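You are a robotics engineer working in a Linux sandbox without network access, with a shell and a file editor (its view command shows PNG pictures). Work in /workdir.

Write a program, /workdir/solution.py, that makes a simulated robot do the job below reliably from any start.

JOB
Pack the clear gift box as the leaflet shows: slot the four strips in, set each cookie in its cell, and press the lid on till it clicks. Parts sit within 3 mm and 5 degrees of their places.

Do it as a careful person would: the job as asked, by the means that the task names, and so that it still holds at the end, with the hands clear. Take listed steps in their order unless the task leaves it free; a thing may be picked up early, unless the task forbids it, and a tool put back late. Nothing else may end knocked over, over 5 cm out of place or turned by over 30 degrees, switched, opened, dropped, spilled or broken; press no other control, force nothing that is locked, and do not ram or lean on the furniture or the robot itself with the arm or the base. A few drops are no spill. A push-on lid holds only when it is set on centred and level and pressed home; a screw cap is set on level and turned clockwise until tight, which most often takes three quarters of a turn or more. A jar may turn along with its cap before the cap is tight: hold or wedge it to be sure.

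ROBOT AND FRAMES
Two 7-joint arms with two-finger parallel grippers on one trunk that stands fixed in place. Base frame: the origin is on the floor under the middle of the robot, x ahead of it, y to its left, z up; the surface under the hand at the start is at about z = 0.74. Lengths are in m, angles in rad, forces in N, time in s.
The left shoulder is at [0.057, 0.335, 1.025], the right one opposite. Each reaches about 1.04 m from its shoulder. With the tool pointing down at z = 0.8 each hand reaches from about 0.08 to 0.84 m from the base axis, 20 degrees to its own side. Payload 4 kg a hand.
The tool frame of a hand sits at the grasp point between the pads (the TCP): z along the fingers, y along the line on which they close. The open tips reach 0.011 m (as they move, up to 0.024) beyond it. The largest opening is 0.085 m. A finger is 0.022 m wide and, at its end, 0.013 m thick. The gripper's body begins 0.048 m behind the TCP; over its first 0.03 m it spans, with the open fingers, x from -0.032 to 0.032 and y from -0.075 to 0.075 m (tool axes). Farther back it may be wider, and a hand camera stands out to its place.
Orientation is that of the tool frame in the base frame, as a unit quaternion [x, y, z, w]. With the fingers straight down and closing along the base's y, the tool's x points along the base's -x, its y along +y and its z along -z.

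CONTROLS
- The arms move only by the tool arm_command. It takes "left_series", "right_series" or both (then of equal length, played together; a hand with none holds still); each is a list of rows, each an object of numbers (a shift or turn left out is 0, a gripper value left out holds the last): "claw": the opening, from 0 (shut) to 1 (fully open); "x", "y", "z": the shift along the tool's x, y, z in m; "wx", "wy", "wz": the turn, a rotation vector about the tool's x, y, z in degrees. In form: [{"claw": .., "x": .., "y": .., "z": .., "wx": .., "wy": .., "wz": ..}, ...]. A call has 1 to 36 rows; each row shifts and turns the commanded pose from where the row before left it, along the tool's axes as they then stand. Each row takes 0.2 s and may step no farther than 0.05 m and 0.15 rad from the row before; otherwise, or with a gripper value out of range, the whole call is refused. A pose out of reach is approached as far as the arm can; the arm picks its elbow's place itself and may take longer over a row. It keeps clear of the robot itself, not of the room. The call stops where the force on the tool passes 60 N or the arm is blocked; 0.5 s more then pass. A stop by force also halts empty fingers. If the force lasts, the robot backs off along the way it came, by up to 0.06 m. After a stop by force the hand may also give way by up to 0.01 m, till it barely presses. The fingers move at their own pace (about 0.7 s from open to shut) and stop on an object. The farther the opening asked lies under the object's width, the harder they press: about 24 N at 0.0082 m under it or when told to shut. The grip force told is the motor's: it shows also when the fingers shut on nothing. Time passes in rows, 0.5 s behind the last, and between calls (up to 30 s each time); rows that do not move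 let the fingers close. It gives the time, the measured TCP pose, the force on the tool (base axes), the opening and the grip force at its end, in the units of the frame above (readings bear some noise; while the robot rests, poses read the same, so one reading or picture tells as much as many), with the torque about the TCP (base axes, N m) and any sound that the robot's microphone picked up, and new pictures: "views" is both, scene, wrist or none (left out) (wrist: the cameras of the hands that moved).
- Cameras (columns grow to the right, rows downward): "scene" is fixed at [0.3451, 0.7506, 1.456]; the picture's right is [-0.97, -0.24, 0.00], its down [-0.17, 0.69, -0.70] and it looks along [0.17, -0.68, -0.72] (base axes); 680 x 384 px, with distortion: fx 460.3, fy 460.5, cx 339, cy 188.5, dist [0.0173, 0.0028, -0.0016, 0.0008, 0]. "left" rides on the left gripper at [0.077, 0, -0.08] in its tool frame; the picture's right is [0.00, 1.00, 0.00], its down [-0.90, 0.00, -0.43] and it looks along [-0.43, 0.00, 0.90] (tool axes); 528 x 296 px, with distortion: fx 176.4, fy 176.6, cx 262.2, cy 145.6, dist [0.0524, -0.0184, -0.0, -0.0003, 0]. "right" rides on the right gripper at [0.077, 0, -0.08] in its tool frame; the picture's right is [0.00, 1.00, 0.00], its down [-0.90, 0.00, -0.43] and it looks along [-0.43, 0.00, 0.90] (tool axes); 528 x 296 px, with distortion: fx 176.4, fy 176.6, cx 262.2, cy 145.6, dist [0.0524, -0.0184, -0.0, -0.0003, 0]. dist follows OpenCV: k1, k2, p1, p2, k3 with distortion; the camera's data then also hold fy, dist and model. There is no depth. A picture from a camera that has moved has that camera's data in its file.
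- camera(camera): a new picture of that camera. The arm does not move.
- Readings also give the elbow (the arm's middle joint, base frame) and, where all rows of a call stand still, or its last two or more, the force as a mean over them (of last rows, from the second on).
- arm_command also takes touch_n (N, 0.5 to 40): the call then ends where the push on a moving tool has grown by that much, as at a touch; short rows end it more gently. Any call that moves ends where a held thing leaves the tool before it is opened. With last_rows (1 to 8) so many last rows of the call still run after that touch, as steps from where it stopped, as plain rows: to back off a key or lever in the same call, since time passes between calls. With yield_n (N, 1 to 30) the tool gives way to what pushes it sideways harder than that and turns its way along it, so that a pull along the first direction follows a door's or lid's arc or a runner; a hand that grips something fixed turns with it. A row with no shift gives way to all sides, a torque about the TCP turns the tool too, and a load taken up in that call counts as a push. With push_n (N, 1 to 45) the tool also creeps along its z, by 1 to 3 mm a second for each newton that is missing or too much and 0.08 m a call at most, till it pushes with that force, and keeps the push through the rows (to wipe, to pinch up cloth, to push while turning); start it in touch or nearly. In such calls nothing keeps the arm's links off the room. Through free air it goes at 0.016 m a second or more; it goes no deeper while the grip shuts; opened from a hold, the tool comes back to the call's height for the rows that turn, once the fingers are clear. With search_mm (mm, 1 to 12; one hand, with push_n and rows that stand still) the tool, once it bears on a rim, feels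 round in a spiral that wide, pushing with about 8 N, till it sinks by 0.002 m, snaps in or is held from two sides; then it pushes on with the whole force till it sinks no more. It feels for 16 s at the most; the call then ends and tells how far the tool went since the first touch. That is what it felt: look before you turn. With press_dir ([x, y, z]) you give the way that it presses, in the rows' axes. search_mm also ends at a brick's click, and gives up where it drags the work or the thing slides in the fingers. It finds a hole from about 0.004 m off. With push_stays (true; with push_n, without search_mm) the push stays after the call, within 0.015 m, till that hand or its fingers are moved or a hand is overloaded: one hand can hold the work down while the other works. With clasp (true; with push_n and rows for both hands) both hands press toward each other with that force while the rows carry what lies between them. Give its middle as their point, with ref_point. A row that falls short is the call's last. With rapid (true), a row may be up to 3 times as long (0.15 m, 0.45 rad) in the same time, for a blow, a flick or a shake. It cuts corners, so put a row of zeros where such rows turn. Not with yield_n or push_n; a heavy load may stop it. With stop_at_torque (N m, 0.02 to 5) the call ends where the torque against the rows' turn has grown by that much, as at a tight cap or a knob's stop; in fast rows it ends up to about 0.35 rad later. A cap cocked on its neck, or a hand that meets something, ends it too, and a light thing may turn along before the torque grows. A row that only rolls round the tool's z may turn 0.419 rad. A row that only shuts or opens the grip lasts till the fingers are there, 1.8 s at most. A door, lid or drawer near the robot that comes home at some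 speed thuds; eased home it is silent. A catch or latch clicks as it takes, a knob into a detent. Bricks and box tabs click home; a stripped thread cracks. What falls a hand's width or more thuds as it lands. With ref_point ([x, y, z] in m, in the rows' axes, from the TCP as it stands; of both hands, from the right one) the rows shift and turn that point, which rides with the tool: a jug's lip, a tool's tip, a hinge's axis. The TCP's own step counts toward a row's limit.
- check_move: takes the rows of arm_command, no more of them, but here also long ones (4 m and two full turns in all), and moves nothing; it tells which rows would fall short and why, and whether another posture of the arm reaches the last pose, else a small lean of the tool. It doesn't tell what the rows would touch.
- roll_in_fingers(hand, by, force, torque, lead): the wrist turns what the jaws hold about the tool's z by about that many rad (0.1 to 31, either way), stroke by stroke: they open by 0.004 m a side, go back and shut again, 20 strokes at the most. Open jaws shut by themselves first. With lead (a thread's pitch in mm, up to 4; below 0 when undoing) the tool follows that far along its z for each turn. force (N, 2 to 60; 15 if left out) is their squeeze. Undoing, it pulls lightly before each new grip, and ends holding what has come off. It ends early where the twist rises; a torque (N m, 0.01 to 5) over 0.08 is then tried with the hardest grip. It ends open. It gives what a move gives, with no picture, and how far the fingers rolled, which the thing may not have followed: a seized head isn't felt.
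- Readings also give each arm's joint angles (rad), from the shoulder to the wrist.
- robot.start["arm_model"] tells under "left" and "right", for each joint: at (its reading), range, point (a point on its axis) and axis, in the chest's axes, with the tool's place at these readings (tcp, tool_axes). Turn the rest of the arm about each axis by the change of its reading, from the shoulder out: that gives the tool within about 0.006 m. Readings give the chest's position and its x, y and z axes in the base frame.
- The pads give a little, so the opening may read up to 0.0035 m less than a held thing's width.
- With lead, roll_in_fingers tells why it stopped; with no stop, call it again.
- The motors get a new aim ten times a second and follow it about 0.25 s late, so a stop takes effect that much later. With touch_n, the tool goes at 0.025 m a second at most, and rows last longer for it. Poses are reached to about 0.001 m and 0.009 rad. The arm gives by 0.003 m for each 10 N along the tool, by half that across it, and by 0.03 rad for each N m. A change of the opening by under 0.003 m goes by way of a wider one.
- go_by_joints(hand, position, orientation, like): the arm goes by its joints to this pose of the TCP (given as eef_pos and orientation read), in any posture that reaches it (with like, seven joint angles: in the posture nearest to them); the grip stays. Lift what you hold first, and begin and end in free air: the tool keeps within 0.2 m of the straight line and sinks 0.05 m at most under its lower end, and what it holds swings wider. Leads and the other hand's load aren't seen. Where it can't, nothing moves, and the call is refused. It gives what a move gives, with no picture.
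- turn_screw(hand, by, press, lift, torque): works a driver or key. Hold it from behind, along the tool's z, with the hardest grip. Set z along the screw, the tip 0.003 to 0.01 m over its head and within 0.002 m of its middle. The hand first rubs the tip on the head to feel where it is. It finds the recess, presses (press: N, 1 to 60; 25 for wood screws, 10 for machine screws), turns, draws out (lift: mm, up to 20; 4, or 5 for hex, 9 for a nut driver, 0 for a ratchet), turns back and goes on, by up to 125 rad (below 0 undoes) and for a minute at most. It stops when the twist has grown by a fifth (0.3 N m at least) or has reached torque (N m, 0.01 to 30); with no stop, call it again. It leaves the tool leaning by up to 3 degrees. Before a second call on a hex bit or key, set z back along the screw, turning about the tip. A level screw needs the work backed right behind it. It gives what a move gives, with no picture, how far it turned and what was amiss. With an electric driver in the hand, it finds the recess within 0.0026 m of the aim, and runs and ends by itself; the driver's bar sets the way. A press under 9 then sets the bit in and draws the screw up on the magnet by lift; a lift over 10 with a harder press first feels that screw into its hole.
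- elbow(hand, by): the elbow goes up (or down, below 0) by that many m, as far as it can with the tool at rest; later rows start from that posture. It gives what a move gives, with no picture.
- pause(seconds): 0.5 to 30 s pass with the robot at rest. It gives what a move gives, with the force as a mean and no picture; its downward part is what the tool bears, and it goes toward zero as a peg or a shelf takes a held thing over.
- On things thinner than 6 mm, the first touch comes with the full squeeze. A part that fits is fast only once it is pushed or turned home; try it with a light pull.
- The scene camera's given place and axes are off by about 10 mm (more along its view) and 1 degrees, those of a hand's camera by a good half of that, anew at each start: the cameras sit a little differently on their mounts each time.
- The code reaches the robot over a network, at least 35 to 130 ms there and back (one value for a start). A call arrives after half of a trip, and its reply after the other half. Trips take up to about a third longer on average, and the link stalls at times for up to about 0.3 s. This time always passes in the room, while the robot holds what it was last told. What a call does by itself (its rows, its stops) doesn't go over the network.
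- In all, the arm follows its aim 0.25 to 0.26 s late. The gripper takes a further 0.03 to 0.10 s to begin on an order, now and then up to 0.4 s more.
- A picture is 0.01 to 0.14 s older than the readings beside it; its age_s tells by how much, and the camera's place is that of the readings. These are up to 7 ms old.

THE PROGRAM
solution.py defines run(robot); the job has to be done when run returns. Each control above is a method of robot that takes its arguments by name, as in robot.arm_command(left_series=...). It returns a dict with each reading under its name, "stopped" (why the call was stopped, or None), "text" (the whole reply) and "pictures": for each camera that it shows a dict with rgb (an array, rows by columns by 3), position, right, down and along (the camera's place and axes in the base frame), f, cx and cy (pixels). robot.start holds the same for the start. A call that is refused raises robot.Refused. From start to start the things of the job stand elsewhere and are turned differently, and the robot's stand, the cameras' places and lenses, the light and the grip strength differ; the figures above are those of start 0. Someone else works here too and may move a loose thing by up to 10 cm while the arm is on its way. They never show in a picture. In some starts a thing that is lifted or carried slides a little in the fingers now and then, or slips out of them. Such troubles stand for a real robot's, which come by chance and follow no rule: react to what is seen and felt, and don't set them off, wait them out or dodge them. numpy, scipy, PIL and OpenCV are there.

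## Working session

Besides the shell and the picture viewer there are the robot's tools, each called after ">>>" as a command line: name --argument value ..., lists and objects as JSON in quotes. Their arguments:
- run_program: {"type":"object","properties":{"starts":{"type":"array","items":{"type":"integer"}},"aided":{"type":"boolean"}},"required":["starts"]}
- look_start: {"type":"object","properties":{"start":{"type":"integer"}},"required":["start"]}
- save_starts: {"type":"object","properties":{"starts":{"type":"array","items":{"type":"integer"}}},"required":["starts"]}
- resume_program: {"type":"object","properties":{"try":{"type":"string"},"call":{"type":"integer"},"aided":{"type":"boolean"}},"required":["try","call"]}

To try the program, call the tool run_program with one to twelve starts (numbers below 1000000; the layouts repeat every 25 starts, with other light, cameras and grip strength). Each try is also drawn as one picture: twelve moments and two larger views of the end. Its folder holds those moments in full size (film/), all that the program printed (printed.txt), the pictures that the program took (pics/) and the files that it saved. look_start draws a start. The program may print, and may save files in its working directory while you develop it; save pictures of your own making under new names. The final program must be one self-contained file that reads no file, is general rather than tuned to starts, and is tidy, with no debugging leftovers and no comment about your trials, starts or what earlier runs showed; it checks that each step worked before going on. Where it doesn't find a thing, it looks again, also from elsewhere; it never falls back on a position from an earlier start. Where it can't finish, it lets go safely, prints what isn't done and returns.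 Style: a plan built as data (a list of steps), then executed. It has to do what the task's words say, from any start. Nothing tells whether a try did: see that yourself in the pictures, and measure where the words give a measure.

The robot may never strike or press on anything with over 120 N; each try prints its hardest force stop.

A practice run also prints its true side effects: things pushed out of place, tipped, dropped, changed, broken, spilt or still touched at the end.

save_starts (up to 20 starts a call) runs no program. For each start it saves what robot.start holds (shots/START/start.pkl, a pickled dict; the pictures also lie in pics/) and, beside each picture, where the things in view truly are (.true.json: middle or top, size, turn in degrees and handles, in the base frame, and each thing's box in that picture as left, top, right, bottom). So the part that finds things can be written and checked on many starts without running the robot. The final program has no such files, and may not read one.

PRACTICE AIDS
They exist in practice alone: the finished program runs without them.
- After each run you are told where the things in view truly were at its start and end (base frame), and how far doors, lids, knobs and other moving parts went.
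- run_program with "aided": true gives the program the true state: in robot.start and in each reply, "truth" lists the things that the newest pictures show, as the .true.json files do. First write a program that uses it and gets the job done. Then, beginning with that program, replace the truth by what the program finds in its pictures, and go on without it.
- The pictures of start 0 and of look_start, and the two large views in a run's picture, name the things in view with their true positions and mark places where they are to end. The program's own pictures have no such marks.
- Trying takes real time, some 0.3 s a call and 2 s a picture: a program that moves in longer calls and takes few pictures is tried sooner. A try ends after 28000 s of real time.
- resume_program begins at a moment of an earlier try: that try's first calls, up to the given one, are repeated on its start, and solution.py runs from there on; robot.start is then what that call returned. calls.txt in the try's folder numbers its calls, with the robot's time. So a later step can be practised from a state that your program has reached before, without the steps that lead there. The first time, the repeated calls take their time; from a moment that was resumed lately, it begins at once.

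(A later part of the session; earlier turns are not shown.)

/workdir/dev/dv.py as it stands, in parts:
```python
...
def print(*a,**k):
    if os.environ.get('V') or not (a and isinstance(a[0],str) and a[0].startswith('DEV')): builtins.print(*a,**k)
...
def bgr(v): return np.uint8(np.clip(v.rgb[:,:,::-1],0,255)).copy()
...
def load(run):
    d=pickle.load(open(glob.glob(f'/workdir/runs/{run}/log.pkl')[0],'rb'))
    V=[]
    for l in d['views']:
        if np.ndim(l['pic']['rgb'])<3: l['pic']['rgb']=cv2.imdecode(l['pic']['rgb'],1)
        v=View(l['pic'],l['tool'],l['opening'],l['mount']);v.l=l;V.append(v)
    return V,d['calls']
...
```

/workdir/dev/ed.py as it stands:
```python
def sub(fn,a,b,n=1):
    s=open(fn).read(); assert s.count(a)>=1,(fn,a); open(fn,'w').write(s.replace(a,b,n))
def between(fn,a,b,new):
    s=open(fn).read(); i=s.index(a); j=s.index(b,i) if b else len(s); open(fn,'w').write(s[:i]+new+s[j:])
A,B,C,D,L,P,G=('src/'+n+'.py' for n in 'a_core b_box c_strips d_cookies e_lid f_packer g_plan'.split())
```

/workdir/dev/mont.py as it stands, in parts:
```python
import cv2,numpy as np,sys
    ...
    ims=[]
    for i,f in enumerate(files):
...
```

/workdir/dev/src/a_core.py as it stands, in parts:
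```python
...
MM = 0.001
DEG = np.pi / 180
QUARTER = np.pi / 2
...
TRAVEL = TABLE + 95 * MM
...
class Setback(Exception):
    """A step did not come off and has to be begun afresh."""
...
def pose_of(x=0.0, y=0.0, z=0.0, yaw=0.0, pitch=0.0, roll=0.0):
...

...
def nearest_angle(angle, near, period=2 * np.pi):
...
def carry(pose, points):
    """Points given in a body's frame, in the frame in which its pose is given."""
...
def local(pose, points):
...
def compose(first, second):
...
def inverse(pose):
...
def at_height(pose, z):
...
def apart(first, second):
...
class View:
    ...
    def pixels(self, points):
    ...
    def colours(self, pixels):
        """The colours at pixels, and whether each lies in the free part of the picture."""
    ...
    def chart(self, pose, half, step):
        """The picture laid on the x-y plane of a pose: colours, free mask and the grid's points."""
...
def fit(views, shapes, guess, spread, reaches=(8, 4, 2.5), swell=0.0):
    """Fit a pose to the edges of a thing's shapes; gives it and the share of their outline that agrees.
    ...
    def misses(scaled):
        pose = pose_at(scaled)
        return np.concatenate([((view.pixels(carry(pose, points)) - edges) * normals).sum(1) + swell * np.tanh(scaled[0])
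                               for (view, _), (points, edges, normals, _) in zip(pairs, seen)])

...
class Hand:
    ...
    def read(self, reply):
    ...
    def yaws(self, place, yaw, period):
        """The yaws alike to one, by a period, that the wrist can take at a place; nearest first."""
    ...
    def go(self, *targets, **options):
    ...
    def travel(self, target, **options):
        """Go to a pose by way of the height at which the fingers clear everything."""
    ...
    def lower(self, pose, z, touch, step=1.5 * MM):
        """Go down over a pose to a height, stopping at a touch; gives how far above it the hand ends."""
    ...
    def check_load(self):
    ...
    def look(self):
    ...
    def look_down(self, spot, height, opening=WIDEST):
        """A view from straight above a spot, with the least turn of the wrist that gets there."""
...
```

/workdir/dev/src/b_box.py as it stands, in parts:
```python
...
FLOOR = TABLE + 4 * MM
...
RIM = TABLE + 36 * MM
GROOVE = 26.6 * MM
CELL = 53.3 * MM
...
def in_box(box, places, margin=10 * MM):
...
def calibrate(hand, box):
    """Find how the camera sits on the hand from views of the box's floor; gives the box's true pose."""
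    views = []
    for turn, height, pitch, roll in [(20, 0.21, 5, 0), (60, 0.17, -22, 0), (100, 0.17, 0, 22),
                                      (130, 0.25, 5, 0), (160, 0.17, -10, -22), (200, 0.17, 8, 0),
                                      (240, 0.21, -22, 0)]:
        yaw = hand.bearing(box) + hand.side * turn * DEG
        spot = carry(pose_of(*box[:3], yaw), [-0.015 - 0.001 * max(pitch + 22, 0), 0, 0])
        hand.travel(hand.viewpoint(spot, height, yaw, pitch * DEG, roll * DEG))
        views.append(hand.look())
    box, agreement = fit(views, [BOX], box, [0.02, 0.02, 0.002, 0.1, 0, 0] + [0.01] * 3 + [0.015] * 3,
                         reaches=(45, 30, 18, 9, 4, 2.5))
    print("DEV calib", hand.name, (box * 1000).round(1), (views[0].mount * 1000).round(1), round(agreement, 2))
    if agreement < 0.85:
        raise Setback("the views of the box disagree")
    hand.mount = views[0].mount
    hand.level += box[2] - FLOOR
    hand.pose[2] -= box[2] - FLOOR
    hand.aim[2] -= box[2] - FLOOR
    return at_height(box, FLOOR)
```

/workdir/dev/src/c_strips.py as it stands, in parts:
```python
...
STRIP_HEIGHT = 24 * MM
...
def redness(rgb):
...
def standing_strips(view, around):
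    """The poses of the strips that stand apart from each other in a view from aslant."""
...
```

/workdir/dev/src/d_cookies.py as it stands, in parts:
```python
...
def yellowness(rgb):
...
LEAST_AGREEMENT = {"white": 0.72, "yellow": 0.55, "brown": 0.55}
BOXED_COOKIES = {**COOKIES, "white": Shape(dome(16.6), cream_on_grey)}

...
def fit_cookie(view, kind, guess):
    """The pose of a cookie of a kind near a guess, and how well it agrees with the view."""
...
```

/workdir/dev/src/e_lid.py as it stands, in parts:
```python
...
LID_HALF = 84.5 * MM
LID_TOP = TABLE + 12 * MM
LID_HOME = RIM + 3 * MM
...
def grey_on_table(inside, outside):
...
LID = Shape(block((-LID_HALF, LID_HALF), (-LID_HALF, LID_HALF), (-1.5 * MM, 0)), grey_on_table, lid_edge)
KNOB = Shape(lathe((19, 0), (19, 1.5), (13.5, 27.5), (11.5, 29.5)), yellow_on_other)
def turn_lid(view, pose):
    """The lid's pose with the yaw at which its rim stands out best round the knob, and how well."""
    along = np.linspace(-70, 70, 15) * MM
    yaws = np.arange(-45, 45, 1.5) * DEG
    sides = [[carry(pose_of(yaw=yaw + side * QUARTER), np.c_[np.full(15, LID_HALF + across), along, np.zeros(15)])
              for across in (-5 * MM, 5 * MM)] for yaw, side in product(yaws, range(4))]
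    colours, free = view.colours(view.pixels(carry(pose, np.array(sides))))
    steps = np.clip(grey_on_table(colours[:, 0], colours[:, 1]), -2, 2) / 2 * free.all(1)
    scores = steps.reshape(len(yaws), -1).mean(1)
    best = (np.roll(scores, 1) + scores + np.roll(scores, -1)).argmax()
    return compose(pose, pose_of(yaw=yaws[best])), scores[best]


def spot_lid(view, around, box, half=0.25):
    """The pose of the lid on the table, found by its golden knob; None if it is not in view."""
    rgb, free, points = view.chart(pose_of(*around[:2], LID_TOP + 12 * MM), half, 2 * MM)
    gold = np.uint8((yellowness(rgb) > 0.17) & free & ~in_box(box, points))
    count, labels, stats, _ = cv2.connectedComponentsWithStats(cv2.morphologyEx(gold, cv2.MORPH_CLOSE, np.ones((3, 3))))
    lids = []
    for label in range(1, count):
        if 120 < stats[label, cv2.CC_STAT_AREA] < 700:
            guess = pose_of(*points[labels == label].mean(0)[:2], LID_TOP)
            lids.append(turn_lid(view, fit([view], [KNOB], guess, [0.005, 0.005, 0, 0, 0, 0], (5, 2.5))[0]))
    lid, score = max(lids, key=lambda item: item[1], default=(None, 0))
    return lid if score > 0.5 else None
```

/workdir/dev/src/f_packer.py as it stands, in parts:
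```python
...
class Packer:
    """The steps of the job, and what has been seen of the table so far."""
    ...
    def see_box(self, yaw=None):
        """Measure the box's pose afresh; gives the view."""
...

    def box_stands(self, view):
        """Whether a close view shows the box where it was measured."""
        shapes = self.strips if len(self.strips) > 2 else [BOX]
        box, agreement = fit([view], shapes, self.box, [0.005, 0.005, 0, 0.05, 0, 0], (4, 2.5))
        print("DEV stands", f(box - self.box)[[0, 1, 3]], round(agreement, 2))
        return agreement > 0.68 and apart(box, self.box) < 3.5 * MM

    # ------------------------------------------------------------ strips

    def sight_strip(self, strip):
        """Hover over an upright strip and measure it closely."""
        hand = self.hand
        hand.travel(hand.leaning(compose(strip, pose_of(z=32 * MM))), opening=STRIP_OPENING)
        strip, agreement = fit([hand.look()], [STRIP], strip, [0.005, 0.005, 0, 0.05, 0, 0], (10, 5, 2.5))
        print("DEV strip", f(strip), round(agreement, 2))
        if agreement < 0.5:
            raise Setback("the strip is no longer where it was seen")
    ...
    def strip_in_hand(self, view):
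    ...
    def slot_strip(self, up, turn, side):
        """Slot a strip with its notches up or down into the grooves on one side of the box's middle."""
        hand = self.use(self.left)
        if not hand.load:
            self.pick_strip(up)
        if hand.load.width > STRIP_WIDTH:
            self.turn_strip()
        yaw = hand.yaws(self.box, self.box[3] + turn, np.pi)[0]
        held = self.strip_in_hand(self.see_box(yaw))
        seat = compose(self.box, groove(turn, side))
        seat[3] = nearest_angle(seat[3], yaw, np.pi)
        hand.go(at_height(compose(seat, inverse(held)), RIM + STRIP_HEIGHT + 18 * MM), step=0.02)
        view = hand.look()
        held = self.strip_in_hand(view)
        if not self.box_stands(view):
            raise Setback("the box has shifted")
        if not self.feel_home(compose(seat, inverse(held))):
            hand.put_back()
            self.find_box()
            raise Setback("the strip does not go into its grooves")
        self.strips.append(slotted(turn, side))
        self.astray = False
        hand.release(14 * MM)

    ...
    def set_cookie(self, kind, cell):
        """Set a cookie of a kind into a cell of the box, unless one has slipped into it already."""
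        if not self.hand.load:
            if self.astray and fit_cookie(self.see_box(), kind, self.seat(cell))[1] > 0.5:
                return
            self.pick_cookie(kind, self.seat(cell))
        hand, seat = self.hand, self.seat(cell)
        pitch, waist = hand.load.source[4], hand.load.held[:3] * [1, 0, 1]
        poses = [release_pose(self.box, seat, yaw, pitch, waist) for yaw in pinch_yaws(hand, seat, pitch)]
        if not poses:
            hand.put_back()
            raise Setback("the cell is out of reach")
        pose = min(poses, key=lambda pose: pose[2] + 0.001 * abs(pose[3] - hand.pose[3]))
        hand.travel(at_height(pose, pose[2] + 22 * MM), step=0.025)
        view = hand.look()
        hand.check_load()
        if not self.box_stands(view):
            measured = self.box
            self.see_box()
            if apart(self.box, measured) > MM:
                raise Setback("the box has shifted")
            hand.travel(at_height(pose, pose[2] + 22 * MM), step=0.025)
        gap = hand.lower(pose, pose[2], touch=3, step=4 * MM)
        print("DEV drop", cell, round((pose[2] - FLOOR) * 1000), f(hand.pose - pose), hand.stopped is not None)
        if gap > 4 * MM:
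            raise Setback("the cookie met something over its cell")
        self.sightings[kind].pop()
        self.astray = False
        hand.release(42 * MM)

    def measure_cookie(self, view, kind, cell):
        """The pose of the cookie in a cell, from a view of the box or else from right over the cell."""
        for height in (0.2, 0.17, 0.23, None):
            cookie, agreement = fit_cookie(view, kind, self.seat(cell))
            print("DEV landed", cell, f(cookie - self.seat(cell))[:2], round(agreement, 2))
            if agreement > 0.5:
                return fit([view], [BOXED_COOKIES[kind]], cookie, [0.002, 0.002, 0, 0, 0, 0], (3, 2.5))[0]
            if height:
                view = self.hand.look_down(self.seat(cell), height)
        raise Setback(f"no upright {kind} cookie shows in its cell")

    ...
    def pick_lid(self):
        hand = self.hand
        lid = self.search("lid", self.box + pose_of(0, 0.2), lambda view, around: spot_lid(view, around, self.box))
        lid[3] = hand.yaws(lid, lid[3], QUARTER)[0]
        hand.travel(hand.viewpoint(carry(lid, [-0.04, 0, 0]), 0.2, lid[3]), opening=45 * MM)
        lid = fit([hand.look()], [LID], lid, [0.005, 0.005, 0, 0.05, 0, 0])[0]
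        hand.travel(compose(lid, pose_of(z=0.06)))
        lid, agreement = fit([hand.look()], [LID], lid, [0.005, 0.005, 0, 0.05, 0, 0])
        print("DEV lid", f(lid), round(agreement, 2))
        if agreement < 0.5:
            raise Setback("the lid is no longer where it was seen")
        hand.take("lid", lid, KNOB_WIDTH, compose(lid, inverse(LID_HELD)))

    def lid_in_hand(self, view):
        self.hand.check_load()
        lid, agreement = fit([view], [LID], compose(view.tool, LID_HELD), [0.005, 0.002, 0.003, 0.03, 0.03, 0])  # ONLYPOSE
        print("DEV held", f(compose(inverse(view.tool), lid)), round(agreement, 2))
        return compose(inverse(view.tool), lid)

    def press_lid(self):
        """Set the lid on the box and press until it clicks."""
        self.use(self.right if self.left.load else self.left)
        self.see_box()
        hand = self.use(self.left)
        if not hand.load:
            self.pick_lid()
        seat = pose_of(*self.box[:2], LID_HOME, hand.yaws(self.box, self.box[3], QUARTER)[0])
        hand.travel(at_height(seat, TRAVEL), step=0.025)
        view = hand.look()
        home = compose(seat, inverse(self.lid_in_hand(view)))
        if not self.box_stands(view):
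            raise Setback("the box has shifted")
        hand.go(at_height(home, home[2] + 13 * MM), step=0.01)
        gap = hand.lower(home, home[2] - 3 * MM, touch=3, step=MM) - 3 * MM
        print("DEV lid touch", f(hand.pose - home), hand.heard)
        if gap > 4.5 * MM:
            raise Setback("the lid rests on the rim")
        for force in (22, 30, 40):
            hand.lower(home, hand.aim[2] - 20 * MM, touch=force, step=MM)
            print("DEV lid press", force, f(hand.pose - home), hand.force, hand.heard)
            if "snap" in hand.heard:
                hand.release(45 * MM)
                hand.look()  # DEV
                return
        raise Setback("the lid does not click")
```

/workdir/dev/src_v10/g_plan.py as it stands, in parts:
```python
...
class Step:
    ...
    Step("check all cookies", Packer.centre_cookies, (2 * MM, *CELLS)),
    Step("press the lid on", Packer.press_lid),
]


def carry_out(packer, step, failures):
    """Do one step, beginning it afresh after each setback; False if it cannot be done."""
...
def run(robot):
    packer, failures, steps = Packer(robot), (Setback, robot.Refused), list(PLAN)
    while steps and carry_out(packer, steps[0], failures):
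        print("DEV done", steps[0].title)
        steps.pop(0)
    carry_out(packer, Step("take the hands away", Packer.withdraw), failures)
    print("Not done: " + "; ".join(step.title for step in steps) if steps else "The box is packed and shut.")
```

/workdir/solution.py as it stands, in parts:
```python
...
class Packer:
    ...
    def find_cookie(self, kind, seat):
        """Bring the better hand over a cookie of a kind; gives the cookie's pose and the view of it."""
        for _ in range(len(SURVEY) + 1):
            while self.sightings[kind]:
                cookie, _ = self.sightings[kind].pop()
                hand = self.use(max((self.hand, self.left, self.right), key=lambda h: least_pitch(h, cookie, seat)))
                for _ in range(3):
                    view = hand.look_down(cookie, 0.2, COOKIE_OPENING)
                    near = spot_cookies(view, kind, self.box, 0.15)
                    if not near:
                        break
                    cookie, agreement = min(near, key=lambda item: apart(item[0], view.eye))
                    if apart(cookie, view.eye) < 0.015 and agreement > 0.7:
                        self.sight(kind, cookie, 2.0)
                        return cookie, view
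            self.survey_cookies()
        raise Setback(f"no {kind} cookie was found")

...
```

```bash
cd /workdir/dev; python - <<'EOF'
import glob,re,numpy as np
np.set_printoptions(precision=2,suppress=True,linewidth=200)
from collections import defaultdict
D=defaultdict(list)
for f in sorted(glob.glob('/workdir/runs/0[23][0-9]_*/dev.txt'))[-130:]:
    L=[l.split() for l in open(f)]; lid=False; ns=0
    for i,w in enumerate(L):
        if len(w)>2 and w[1]=='lid': lid=True
        if len(w)>2 and w[1]=='pressed': ns+=1
        if len(w)>2 and w[1]=='stands':
            k=('lid' if lid else f'strip{ns}') if L[i-1][1]=='held' else 'cookie'
            off=np.hypot(*map(float,re.findall(r'-?\d+\.\d*',' '.join(w[2:-1]))[:2]))
            D[k].append((float(w[-1]),round(off,1),f.split('/')[-2][:3]+f.split('/')[-2][9:],w[0]))
for k,v in D.items():
    a=np.array([x[0] for x in v]); o=np.array([x[1] for x in v]); v.sort()
    print(k,len(a),np.percentile(a,[0,2,10,50,100]),'off',np.percentile(o,[50,90,98,100]),[(x[0],float(x[1]),x[2],x[3]) for x in v[:5]])
EOF
cat > c4.py <<'EOF'
import dv
from dv import *
import sys
R=[]
for run in sorted(glob.glob('../runs/03[3469]_*'))[int(sys.argv[1])::2]:
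    try: V,Cs=load(run.split('/')[-1])
    except Exception: continue
    for v in V:
        if not v.l.get('truth') or 'centre_cookies' not in v.l['where']: continue
        B=[t for t in v.l['truth'] if 'gift box' in t['name']]
        if not B: continue
        box=pose_of(*B[0]['centre'][:2],FLOOR,B[0]['yaw']*DEG); have=[]
        for t in v.l['truth']:
            if 'cookie' not in t['name'] or 'tray' in t['name'] or t['tilt']>10: continue
            c=pose_of(*t['centre'][:2],FLOOR); kind=t['name'].split()[0]
            if not in_box(box,c[:3]): continue
            cell=np.round(local(box,c[:3])[:2]/CELL); have.append(tuple(cell))
            if kind!='white' and np.random.rand()>0.2: continue
            seat=compose(box,pose_of(*cell*CELL))
            p,a=fit_cookie(v,kind,seat)
            q=fit([v],[BOXED_COOKIES[kind]],p,[0.002,0.002,0,0,0,0],(3,2.5))[0]
            q2=fit([v],[BOXED_COOKIES[kind]],p,[0.002,0.002,0,0,0,0],(3,2.5),swell=1.3)[0]
            R.append([run.split('/')[-1],v.l['n'],kind,1,a,apart(p,c)*1000,apart(q,c)*1000,apart(q2,c)*1000])
    for v in V:
        if not v.l.get('truth') or 'slot_strip' not in v.l['where'] and 'press_strip' not in v.l['where'] or 'see_box' not in v.l['where']: continue
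        B=[t for t in v.l['truth'] if 'gift box' in t['name']]
        if B:
            c=pose_of(*B[0]['centre'][:2],FLOOR); R.append([run.split('/')[-1],v.l['n'],'white',0,fit_cookie(v,'white',c)[1],0,0,0])
pickle.dump(R,open(f'r{sys.argv[1]}.pkl','wb'))
EOF
time (python c4.py 0 & python c4.py 1; wait); python - <<'EOF'
import pickle,numpy as np
R=pickle.load(open('/workdir/dev/r0.pkl','rb'))+pickle.load(open('/workdir/dev/r1.pkl','rb'))
np.set_printoptions(precision=2,suppress=True,linewidth=200)
for kind in('white','yellow','brown'):
  for b in (0,1):
    A=np.array([r[4:] for r in R if r[2]==kind and r[3]==b])
    if len(A): print(kind,b,len(A),'agree',np.percentile(A[:,0],[0,1,5,50,100]),*[np.percentile(A[:,i],[50,95,100]) for i in (1,2,3)])
EOF
```

```text
strip0 158 [0.68 0.73 0.91 1.   1.  ] off [0.4  0.8  1.44 2.4 ] [(0.68, 0.7, '0371064', '120'), (0.72, 0.1, '02889', '52'), (0.72, 0.6, '0371064', '125'), (0.73, 0.6, '02889', '191'), (0.74, 0.1, '02889', '233')]
cookie 535 [0.67 0.71 0.77 0.9  1.  ] off [0.7 1.3 1.7 2.6] [(0.67, 1.1, '0362009', '315'), (0.68, 0.9, '0392012', '262'), (0.68, 1.0, '0362015', '225'), (0.68, 1.4, '02339', '211'), (0.68, 2.0, '0362007', '252')]
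lid 56 [0.86 0.86 0.86 0.89 0.9 ] off [0.7 1.1 1.2 1.3] [(0.86, 0.3, '0392006', '284'), (0.86, 0.8, '03391', '294'), (0.86, 0.9, '0362008', '264'), (0.86, 0.9, '0392023', '282'), (0.86, 1.0, '0392011', '325')]
strip1 114 [0.92 0.94 0.98 1.   1.  ] off [1.3  2.1  2.37 2.6 ] [(0.92, 0.1, '03298', '154'), (0.94, 0.3, '0371053', '120'), (0.94, 0.4, '03389', '70'), (0.94, 0.4, '0381099', '122'), (0.95, 0.4, '02653', '111')]
strip2 114 [0.77 0.84 0.88 0.91 0.95] off [0.4  0.6  0.87 3.6 ] [(0.77, 0.4, '0381080', '119'), (0.84, 0.3, '02440', '107'), (0.84, 0.7, '0351030', '270'), (0.85, 0.5, '03389', '88'), (0.86, 0.3, '02664', '219')]
strip3 102 [0.94 0.95 0.96 0.97 0.99] off [0.4  0.89 1.   1.1 ] [(0.94, 0.2, '02774', '204'), (0.94, 1.0, '0351048', '299'), (0.95, 0.3, '02674', '260'), (0.95, 0.6, '0392010', '110'), (0.95, 1.1, '0341006', '112')]
white 0 153 agree [0.   0.   0.   0.19 0.52] [0. 0. 0.] [0. 0. 0.] [0. 0. 0.]
white 1 422 agree [0.55 0.63 0.68 0.9  1.  ] [1.04 1.99 3.16] [0.71 1.27 1.57] [0.74 1.41 2.45]
yellow 1 258 agree [0.77 0.88 0.94 1.   1.  ] [0.55 1.07 1.22] [0.54 1.01 1.65] [0.55 1.08 1.22]
brown 1 124 agree [0.   0.   0.97 1.   1.  ] [0.53 1.26 1.66] [0.52 1.28 1.67] [0.53 1.26 1.66]
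real	1m2.179s
user	1m49.604s
sys	0m5.426s
```

```bash
cd /workdir/dev; python - <<'EOF'
from ed import *
sub(B,"if agreement < 0.85:","if agreement < 0.75:")
sub(P,'''    # ------------------------------------------------------------ strips
''','''    def approach_box(self, pose, yaw=None):
        """Carry the load to a pose over the box, and see that the box has not shifted meanwhile; gives the view."""
        hand, measured = self.hand, self.box
        hand.travel(pose, step=0.025)
        view = hand.look()
        hand.check_load()
        if not self.box_stands(view):
            self.see_box(yaw)
            if apart(self.box, measured) > MM:
                raise Setback("the box has shifted")
            hand.travel(pose, step=0.025)
        return view

    # ------------------------------------------------------------ strips
''')
sub(P,'''        hand.go(at_height(compose(seat, inverse(held)), RIM + STRIP_HEIGHT + 18 * MM), step=0.02)
        view = hand.look()
        held = self.strip_in_hand(view)
        if not self.box_stands(view):
            raise Setback("the box has shifted")
''','''        above = at_height(compose(seat, inverse(held)), RIM + STRIP_HEIGHT + 18 * MM)
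        held = self.strip_in_hand(self.approach_box(above, yaw))
''')
between(P,'''        hand.travel(at_height(pose, pose[2] + 22 * MM), step=0.025)
        view = hand.look()''','''        gap = hand.lower(pose, pose[2], touch=3''','''        self.approach_box(at_height(pose, pose[2] + 22 * MM))
''')
sub(P,'''        hand.travel(at_height(seat, TRAVEL), step=0.025)
        view = hand.look()
        home = compose(seat, inverse(self.lid_in_hand(view)))
        if not self.box_stands(view):
            raise Setback("the box has shifted")
''','''        home = compose(seat, inverse(self.lid_in_hand(self.approach_box(at_height(seat, TRAVEL)))))
''')
sub(P,'''    def lid_in_hand(self, view):
        self.hand.check_load()
''','''    def lid_in_hand(self, view):
''')
sub(P,"self.seat(cell))[1] > 0.5:","self.seat(cell))[1] > BOXED_AGREEMENT:")
sub(P,"""            if agreement > 0.5:
                return fit([view], [BOXED""","""            if agreement > BOXED_AGREEMENT:
                return fit([view], [BOXED""")
sub(D,'''BOXED_COOKIES = {''','''BOXED_AGREEMENT = 0.57
BOXED_COOKIES = {''')
EOF
cat > c5.py <<'EOF'
import dv
from dv import *
import sys
R=[]
for run in sorted(glob.glob('../runs/0[23][0-9]_*'))[-150:][int(sys.argv[1])::2]:
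    try: V,Cs=load(run.split('/')[-1])
    except Exception: continue
    name=run.split('/')[-1]
    for v in V:
        if not v.l.get('truth') or 'where' not in v.l: continue
        if 'pick_lid' in v.l['where'] and 'search' in v.l['where']:
            L=[t for t in v.l['truth'] if 'lid' in t['name']]
            if not L: continue
            lid=pose_of(*L[0]['centre'][:2],LID_TOP)
            rgb,free,points=v.chart(at_height(lid,LID_TOP+12*MM),0.04,2*MM)
            gold=np.uint8((yellowness(rgb)>0.17)&free)
            n,lab,st,_=cv2.connectedComponentsWithStats(cv2.morphologyEx(gold,cv2.MORPH_CLOSE,np.ones((3,3))))
            R.append(['lid',name,v.l['n'],st[1:,4].max() if n>1 else 0,turn_lid(v,lid)[1],apart(lid,v.eye)])
        if v.l['where'][-1]=='pick_racked_strip':
            S=[t for t in v.l['truth'] if 'strip' in t['name'] and 'rack' not in t['name'] and abs(t['centre'][2]-0.76)<0.001]
            if not S: continue
            near=pose_of(*np.mean([t['centre'] for t in S],0))
            st=standing_strips(v,near); gs=[]
            for s in st:
                if not any(apart(s,np.array(t['centre']))<0.015 for t in S): continue
                gaps=[]
                for depth in (3*MM,STRIP_HEIGHT-3*MM):
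                    face=np.sign(local(s,v.eye)[1])*(1.5*MM if depth>STRIP_HEIGHT/2 else -1.5*MM)
                    along=np.arange(-10,10.1,0.5)*MM
                    pts=[[(side*GROOVE+x,face,-depth) for x in along] for side in (1,-1)]
                    red=redness(v.colours(v.pixels(carry(s,pts)))[0])
                    gaps.append((np.median(red,1)-red[:,abs(along)<4*MM].min(1)).mean())
                gs.append(abs(gaps[0]-gaps[1]))
            R.append(['rack',name,v.l['n'],len(S),len(gs),min(gs,default=0)])
pickle.dump(R,open(f'r{sys.argv[1]}.pkl','wb'))
EOF
time (python c5.py 0 & python c5.py 1; wait); python - <<'EOF'
import pickle,numpy as np
R=pickle.load(open('/workdir/dev/r0.pkl','rb'))+pickle.load(open('/workdir/dev/r1.pkl','rb'))
np.set_printoptions(precision=2,suppress=True,linewidth=200)
A=np.array([r[3:] for r in R if r[0]=='lid']); print(len(A),np.percentile(A,[0,2,10,50,100],axis=0).T)
A=np.array([r[3:] for r in R if r[0]=='rack']); print(len(A),np.bincount((A[:,0]-A[:,1]).clip(0).astype(int)),np.percentile(A[A[:,1]>0,2],[0,1,5,50]))
print([r[1:5] for r in R if r[0]=='rack' and r[3]>r[4]][:12])
EOF
```

```text
78 [[  0.     0.     0.   256.   400.  ]
 [  0.     0.     0.1    0.55   1.  ]
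 [  0.01   0.02   0.02   0.08   0.44]]
694 [541  44  91  18] [0.   0.   0.07 0.18]
[['030_start51', 78, 3, 0], ['030_start51', 80, 3, 0], ['030_start51', 82, 3, 0], ['030_start51', 84, 3, 0], ['030_start54', 82, 2, 0], ['030_start54', 98, 2, 0], ['030_start54', 100, 2, 1], ['030_start54', 116, 2, 0], ['030_start54', 132, 2, 0], ['030_start54', 134, 2, 1], ['030_start54', 150, 2, 0], ['030_start54', 164, 2, 0]]
real	0m58.772s
user	1m29.832s
sys	0m20.219s
```

```bash
cd /workdir/dev; python - <<'EOF'
import pickle,numpy as np
from collections import defaultdict
R=pickle.load(open('/workdir/dev/r0.pkl','rb'))+pickle.load(open('/workdir/dev/r1.pkl','rb'))
D=defaultdict(list)
for r in R:
    if r[0]=='lid': D[r[1]].append((r[2],int(r[3]),round(float(r[4]),2),round(r[5],2)))
print(len(D))
for k in sorted(D):
    if len(D[k])>1 or D[k][0][2]<0.75: print(k,D[k][:6])
D=defaultdict(list)
for r in R:
    if r[0]=='rack' and r[1][:3] in('033','034','036','039'): D[r[1]].append(r[2:])
print(len(D),{k:[(a[0],a[1],a[2],round(float(a[3]),2)) for a in v] for k,v in D.items() if len(v)>5 or min(a[3] for a in v)<0.09})
EOF
```

```text
38
023_start39 [(268, 270, 0.67, 0.08)]
033_start69 [(318, 240, 0.64, 0.04)]
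033_start70 [(261, 278, 0.53, 0.12)]
033_start89 [(290, 271, 0.69, 0.08)]
034_start1003 [(322, 249, 0.79, 0.06), (335, 230, 1.0, 0.02)]
034_start1006 [(310, 256, 1.0, 0.03), (322, 255, 1.0, 0.03)]
034_start1023 [(287, 256, 1.0, 0.04), (299, 260, 1.0, 0.04)]
034_start1024 [(309, 253, 0.83, 0.03), (322, 307, 0.48, 0.08), (324, 325, 0.51, 0.1), (326, 0, 0.35, 0.21), (328, 353, 0.53, 0.16), (330, 0, 0.03, 0.25)]
036_start2007 [(278, 252, 0.55, 0.02)]
036_start2008 [(255, 264, 0.68, 0.05)]
036_start2009 [(335, 267, 0.55, 0.1)]
036_start2012 [(399, 250, 0.65, 0.08)]
036_start2013 [(392, 287, 0.49, 0.11)]
036_start2015 [(274, 246, 0.62, 0.08)]
039_start2012 [(276, 260, 0.64, 0.08)]
039_start2013 [(320, 285, 0.49, 0.11), (322, 301, 0.54, 0.18)]
039_start2014 [(273, 265, 0.66, 0.07)]
38 {'033_start69': [(65, 4, 3, 0.0), (67, 4, 4, 0.08), (85, 3, 3, 0.14), (103, 2, 2, 0.19), (124, 1, 1, 0.2)], '036_start2002': [(43, 4, 4, 0.09)], '036_start2011': [(47, 4, 3, 0.0), (49, 4, 4, 0.08), (67, 3, 3, 0.14), (85, 2, 2, 0.18), (140, 2, 2, 0.17), (170, 1, 1, 0.2)], '039_start2017': [(43, 4, 4, 0.09), (61, 3, 3, 0.17), (79, 2, 2, 0.2), (97, 1, 1, 0.24)], '033_start68': [(43, 4, 3, 0.08), (61, 3, 3, 0.11), (79, 2, 2, 0.2), (97, 1, 1, 0.22)], '036_start2010': [(47, 4, 4, 0.12), (124, 3, 3, 0.12), (142, 2, 2, 0.15), (258, 2, 2, 0.15), (281, 1, 1, 0.16), (341, 1, 1, 0.15)], '036_start2012': [(47, 4, 4, 0.08), (65, 3, 3, 0.15), (119, 3, 3, 0.15), (150, 2, 2, 0.18), (176, 1, 1, 0.19), (230, 1, 1, 0.17)], '039_start2011': [(47, 4, 3, 0.0), (49, 4, 4, 0.09), (71, 3, 3, 0.15), (93, 2, 2, 0.18), (114, 1, 1, 0.18)], '039_start2016': [(45, 4, 4, 0.08), (63, 3, 3, 0.15), (81, 2, 2, 0.19), (99, 1, 1, 0.19)]}
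```

```bash
cd /workdir/dev; python - <<'EOF'
from dv import *
ims=[]
for run,n in (('033_start70',261),('036_start2007',278),('036_start2009',335),('039_start2013',320),('034_start1024',322),('039_start2012',276)):
    V,Cs=load(run); v=[v for v in V if v.l['n']==n][0]
    L=[t for t in v.l['truth'] if 'lid' in t['name']][0]
    lid=pose_of(*L['centre'][:2],LID_TOP,L['yaw']*DEG)
    along=np.linspace(-70,70,15)*MM
    sides=np.array([[carry(pose_of(yaw=side*QUARTER),np.c_[np.full(15,LID_HALF+a),along,np.zeros(15)]) for a in(-5*MM,5*MM)] for side in range(4)])
    px=v.pixels(carry(lid,sides)); col,free=v.colours(px)
    st=np.clip(grey_on_table(col[:,0],col[:,1]),-2,2)/2
    print(run,(st*free.all(1)).mean(1).round(2),free.all(1).mean(1).round(2))
    im=bgr(v)
    for p,s,fr in zip(px[:,1].reshape(-1,2),st.ravel(),free.all(1).ravel()): cv2.circle(im,tuple(np.int32(p)),1,(0,0,0) if not fr else (0,255,0) if s>0.5 else (0,0,255),-1)
    ims.append(im)
cv2.imwrite('o1.png',np.vstack([np.hstack(ims[i:i+2]) for i in (0,2,4)]))
EOF
```

```text
033_start70 [ 1.    0.52 -0.09  0.67] [1.   1.   0.67 1.  ]
036_start2007 [ 1.    1.   -0.84  1.  ] [1. 1. 1. 1.]
036_start2009 [ 1.    0.74 -0.2   0.69] [1.   0.8  0.93 1.  ]
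039_start2013 [ 1.    0.51 -0.24  0.68] [1. 1. 1. 1.]
034_start1024 [0.   0.03 1.   0.74] [0.   0.87 1.   0.87]
039_start2012 [ 0.76  1.    1.   -0.2 ] [1. 1. 1. 1.]
```

View /workdir/dev/o1.png

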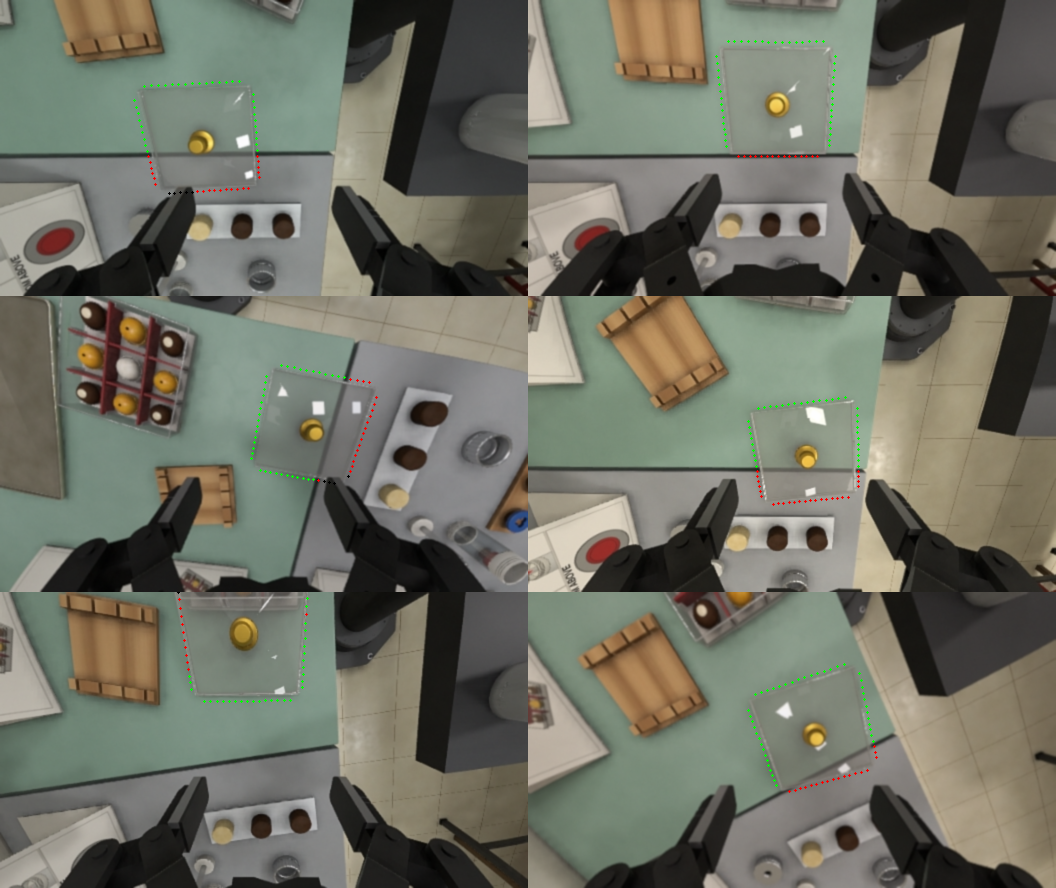

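```bash
cd /workdir/dev; python - <<'EOF'
from ed import *
sub(L,'''    steps = np.clip(grey_on_table(colours[:, 0], colours[:, 1]), -2, 2) / 2 * free.all(1)
    scores = steps.reshape(len(yaws), -1).mean(1)
    best = (np.roll(scores, 1) + scores + np.roll(scores, -1)).argmax()
    return compose(pose, pose_of(yaw=yaws[best])), scores[best]
''','''    over_green = (free.all(1) & (redness(colours[:, 1]) < -0.05)).reshape(len(yaws), -1)
    steps = np.clip(grey_on_table(colours[:, 0], colours[:, 1]) / 2, -1, 1).reshape(len(yaws), -1)
    scores = (steps * over_green).sum(1)
    best = (np.roll(scores, 1) + scores + np.roll(scores, -1)).argmax()
    return compose(pose, pose_of(yaw=yaws[best])), scores[best] / max(over_green[best].sum(), 26)
''')
EOF
cat > c6.py <<'EOF'
import dv
from dv import *
import sys
R=[]
for run in sorted(glob.glob('../runs/0[23][0-9]_*'))[-170:][int(sys.argv[1])::2]:
    try: V,Cs=load(run.split('/')[-1])
    except Exception: continue
    name=run.split('/')[-1]
    LL=[t for n,k,r in Cs for t in (r.get('truth') or []) if 'square lid' in t['name']]
    if not LL: continue
    for v in V:
        if not v.l.get('truth') or 'where' not in v.l: continue
        L=[t for t in v.l['truth'] if 'square lid' in t['name']]
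        if 'pick_lid' in v.l['where'] and 'search' not in v.l['where'] and L:
            lid=pose_of(*L[0]['centre'][:2],LID_TOP,L[0]['yaw']*DEG)
            p,a=fit([v],[LID],lid+pose_of(0.001,0.001),[0.005,0.005,0,0.05,0,0])
            k,b=fit([v],[KNOB],p,[0.005,0.005,0,0,0,0],(5,2.5),swell=1.3)
            R.append(['hover',name,v.l['n'],v.eye[2],a,b,apart(p,lid)*1000,apart(k,lid)*1000])
        if 'pick_lid' in v.l['where'] and 'search' in v.l['where'] or 'survey_cookies' in v.l['where'] and np.random.rand()<0.25:
            rgb,free,points=v.chart(pose_of(*v.eye[:2],LID_TOP+12*MM),0.25,2*MM)
            gold=np.uint8((yellowness(rgb)>0.17)&free)
            n,lab,st,_=cv2.connectedComponentsWithStats(cv2.morphologyEx(gold,cv2.MORPH_CLOSE,np.ones((3,3))))
            for l in range(1,n):
                if 120<st[l,4]<700:
                    g=pose_of(*points[lab==l].mean(0)[:2],LID_TOP)
                    p,s=turn_lid(v,fit([v],[KNOB],g,[0.005,0.005,0,0,0,0],(5,2.5))[0])
                    t=min(LL,key=lambda t:apart(p,np.array(t['centre']))); d=apart(p,np.array(t['centre']))
                    R.append(['spot',name,v.l['n'],d<0.03,s,d*1000,abs(nearest_angle(p[3]-t['yaw']*DEG,0,QUARTER))/DEG,'pick_lid' in v.l['where'],p[:2].round(2)])
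pickle.dump(R,open(f'r{sys.argv[1]}.pkl','wb'))
EOF
time (python c6.py 0 & python c6.py 1; wait); python - <<'EOF'
import pickle,numpy as np
R=pickle.load(open('/workdir/dev/r0.pkl','rb'))+pickle.load(open('/workdir/dev/r1.pkl','rb'))
np.set_printoptions(precision=2,suppress=True,linewidth=200)
A=np.array([r[3:] for r in R if r[0]=='hover'])
for m in (A[:,0]>0.92,A[:,0]<=0.92): print(m.sum(),np.percentile(A[m],[0,5,50,95,100],axis=0).T[1:])
for pl in (1,0):
    A=np.array([r[4:7] for r in R if r[0]=='spot' and r[3] and r[7]==pl]); print(len(A),np.percentile(A,[0,5,50,95,100],axis=0).T)
F=sorted([r for r in R if r[0]=='spot' and not r[3]],key=lambda r:-r[4]); print(len(F)); 
for r in F[:8]: print(r[1:3],round(r[4],2),r[7:])
EOF
```

```text
41 [[0.39 0.67 0.89 1.   1.  ]
 [0.81 0.85 0.95 1.   1.  ]
 [0.07 0.16 0.61 1.26 1.49]
 [0.86 1.   1.53 2.32 2.73]]
41 [[0.7  0.73 0.9  1.   1.  ]
 [0.69 0.71 0.76 0.83 0.84]
 [0.04 0.22 0.51 0.84 1.08]
 [1.17 1.24 1.89 2.6  2.7 ]]
63 [[ 0.32  0.5   0.99  1.    1.  ]
 [ 0.36  0.52  1.81 16.35 17.03]
 [ 0.    0.    0.5  18.1  20.5 ]]
4 [[0.84 0.86 0.97 1.   1.  ]
 [1.06 1.14 1.81 2.55 2.65]
 [0.   0.   0.   0.   0.  ]]
261
['033_start71', 120] 0.81 [False, array([ 0.63, -0.42])]
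['034_start1014', 216] 0.67 [False, array([0.42, 0.03])]
['036_start2011', 352] 0.66 [True, array([0.5 , 0.15])]
['034_start1024', 261] 0.64 [False, array([0.52, 0.06])]
['034_start1014', 282] 0.63 [False, array([0.42, 0.03])]
['034_start1014', 282] 0.6 [False, array([0.47, 0.08])]
['036_start2009', 335] 0.6 [True, array([0.45, 0.16])]
['039_start2010', 120] 0.58 [False, array([ 0.48, -0.08])]
real	0m56.560s
user	1m27.566s
sys	0m11.684s
```

```bash
cd /workdir/dev; python - <<'EOF'
import pickle,numpy as np
R=pickle.load(open('/workdir/dev/r0.pkl','rb'))+pickle.load(open('/workdir/dev/r1.pkl','rb'))
print([(r[1],r[2],round(float(r[4]),2),round(r[5]),round(r[6])) for r in R if r[0]=='spot' and r[3] and (r[4]<0.85 or r[5]>4 or r[6]>2)])
print([(r[1],r[2],round(float(r[4]),2)) for r in R if r[0]=='hover' and r[4]<0.7])
from ed import *
sub(L,"return lid if score > 0.5 else None","return lid if score > 0.7 else None")
sub(P,'''        lid, agreement = fit([hand.look()], [LID], lid, [0.005, 0.005, 0, 0.05, 0, 0])
        print("DEV lid", f(lid), round(agreement, 2))
        if agreement < 0.5:
''','''        view = hand.look()
        lid = fit([view], [LID], lid, [0.005, 0.005, 0, 0.05, 0, 0])[0]
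        knob, agreement = fit([view], [KNOB], lid, [0.005, 0.005, 0, 0, 0, 0], (5, 2.5), swell=1.3)
        print("DEV lid", f(lid), f(knob - lid)[:2], round(agreement, 2))
        if agreement < 0.45 or apart(knob, lid) > 5 * MM:
''')
EOF
```

```text
[('034_start1024', 261, 0.84, 2, 0), ('034_start1024', 322, 0.84, 7, 0), ('034_start1024', 324, 0.81, 6, 1), ('034_start1024', 328, 0.69, 8, 3), ('034_start1024', 332, 0.32, 16, 18), ('034_start1024', 343, 0.89, 6, 2), ('034_start1024', 345, 0.76, 6, 1), ('034_start1024', 349, 0.76, 8, 11), ('034_start1024', 353, 0.47, 16, 9), ('034_start1024', 355, 0.59, 17, 19), ('034_start1024', 364, 0.81, 7, 1), ('034_start1024', 366, 0.81, 6, 1), ('034_start1024', 370, 0.79, 8, 11), ('034_start1024', 372, 0.69, 6, 1), ('034_start1024', 374, 0.52, 16, 9), ('034_start1024', 376, 0.57, 17, 21), ('034_start1024', 385, 0.83, 7, 1), ('034_start1024', 387, 0.89, 6, 1), ('034_start1024', 391, 0.78, 8, 11), ('034_start1024', 393, 0.43, 10, 15), ('034_start1024', 395, 0.49, 16, 8), ('034_start1024', 397, 0.57, 17, 19)]
[('033_start69', 320, 0.67), ('036_start2009', 337, 0.69), ('036_start2013', 394, 0.68), ('033_start70', 263, 0.48), ('036_start2008', 257, 0.39), ('039_start2013', 324, 0.68)]
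```

```bash
cd /workdir/dev; python - <<'EOF'
from ed import *
sub(P,'''                hand.look()  # DEV
''','')
s=open(P).read().rstrip('\n')+'''

    def check_lid(self):
        """From well above, with the hand clear, see that the lid's knob stands over the middle of the box."""
        view = self.hand.look_down(self.box, 0.3)
        knob, agreement = fit([view], [KNOB], at_height(self.box, LID_HOME), [0.005, 0.005, 0, 0, 0, 0], swell=1.3)
        print("DEV shut", f(knob - self.box)[:2], round(agreement, 2))
        if agreement < 0.45 or apart(knob, self.box) > 5 * MM:
            self.see_box()
            raise Setback("the lid does not show in the middle of the box")


'''
open(P,'w').write(s)
sub(G,'''    Step("press the lid on", Packer.press_lid),
''','''    Step("press the lid on", Packer.press_lid),
    Step("check the lid", Packer.check_lid),
''')
sub(G,'''    carry_out(packer, Step("take the hands away", Packer.withdraw), failures)
    print("Not done: " + "; ".join(step.title for step in steps) if steps else "The box is packed and shut.")
''','''    if steps:
        carry_out(packer, Step("take the hands away", Packer.withdraw), failures)
    print("Not done: " + "; ".join(step.title for step in steps) if steps else "The box is packed and shut.")
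''')
EOF
python mkfinal.py /tmp/f.py; awk 'length>120 {print FNR": "$0}' /tmp/f.py; sed -i 's/\* normals).sum(1) + swell \* np.tanh(scaled\[0\])$/* normals).sum(1)/; s/in zip(pairs, seen)\])$/in zip(pairs, seen)]) + swell * np.tanh(scaled[0])/' src/a_core.py; grep -n "def misses" -A5 src/a_core.py
```

```text
undefined set()
never read {None, '__init__', '_'}
unused in top_edge {'eye'}
unused in top_and_ends {'eye'}
unused in lid_edge {'eye'}
unused in find_cookie {'agreement'}
1414 lines; over 120: 1 max 121
228:         return np.concatenate([((view.pixels(carry(pose, points)) - edges) * normals).sum(1) + swell * np.tanh(scaled[0])
226:    def misses(scaled):
227-        pose = pose_at(scaled)
228-        return np.concatenate([((view.pixels(carry(pose, points)) - edges) * normals).sum(1)
229-                               for (view, _), (points, edges, normals, _) in zip(pairs, seen)]) + swell * np.tanh(scaled[0])
230-
231-    scaled = np.zeros(1 + loose.sum())
```

```bash
cd /workdir/dev; python - <<'EOF'
from ed import *
between(A,'''        return np.concatenate([((view.pixels(carry(pose, points)) - edges)''','''
    scaled = np.zeros(1''','''        across = [((view.pixels(carry(pose, points)) - edges) * normals).sum(1)
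                  for (view, _), (points, edges, normals, _) in zip(pairs, seen)]
        return np.concatenate(across) + swell * np.tanh(scaled[0])
''')
sub(P,'''                    cookie, agreement = min(near, key=lambda item: apart(item[0], view.eye))
                    print("DEV cookie", kind, hand.name, f(cookie)[:2], round(agreement, 2))
''','''                    cookie = min((pose for pose, _ in near), key=lambda pose: apart(pose, view.eye))
                    print("DEV cookie", kind, hand.name, f(cookie)[:2], round(min(near, key=lambda item: apart(item[0], view.eye))[1], 2))
''')
EOF
python mkfinal.py /tmp/f.py; cat src/*.py wrap.py > ../solution.py
```

```text
undefined set()
never read {None, '__init__', '_'}
unused in top_edge {'eye'}
unused in top_and_ends {'eye'}
unused in lid_edge {'eye'}
1415 lines; over 120: 0 max 120
```

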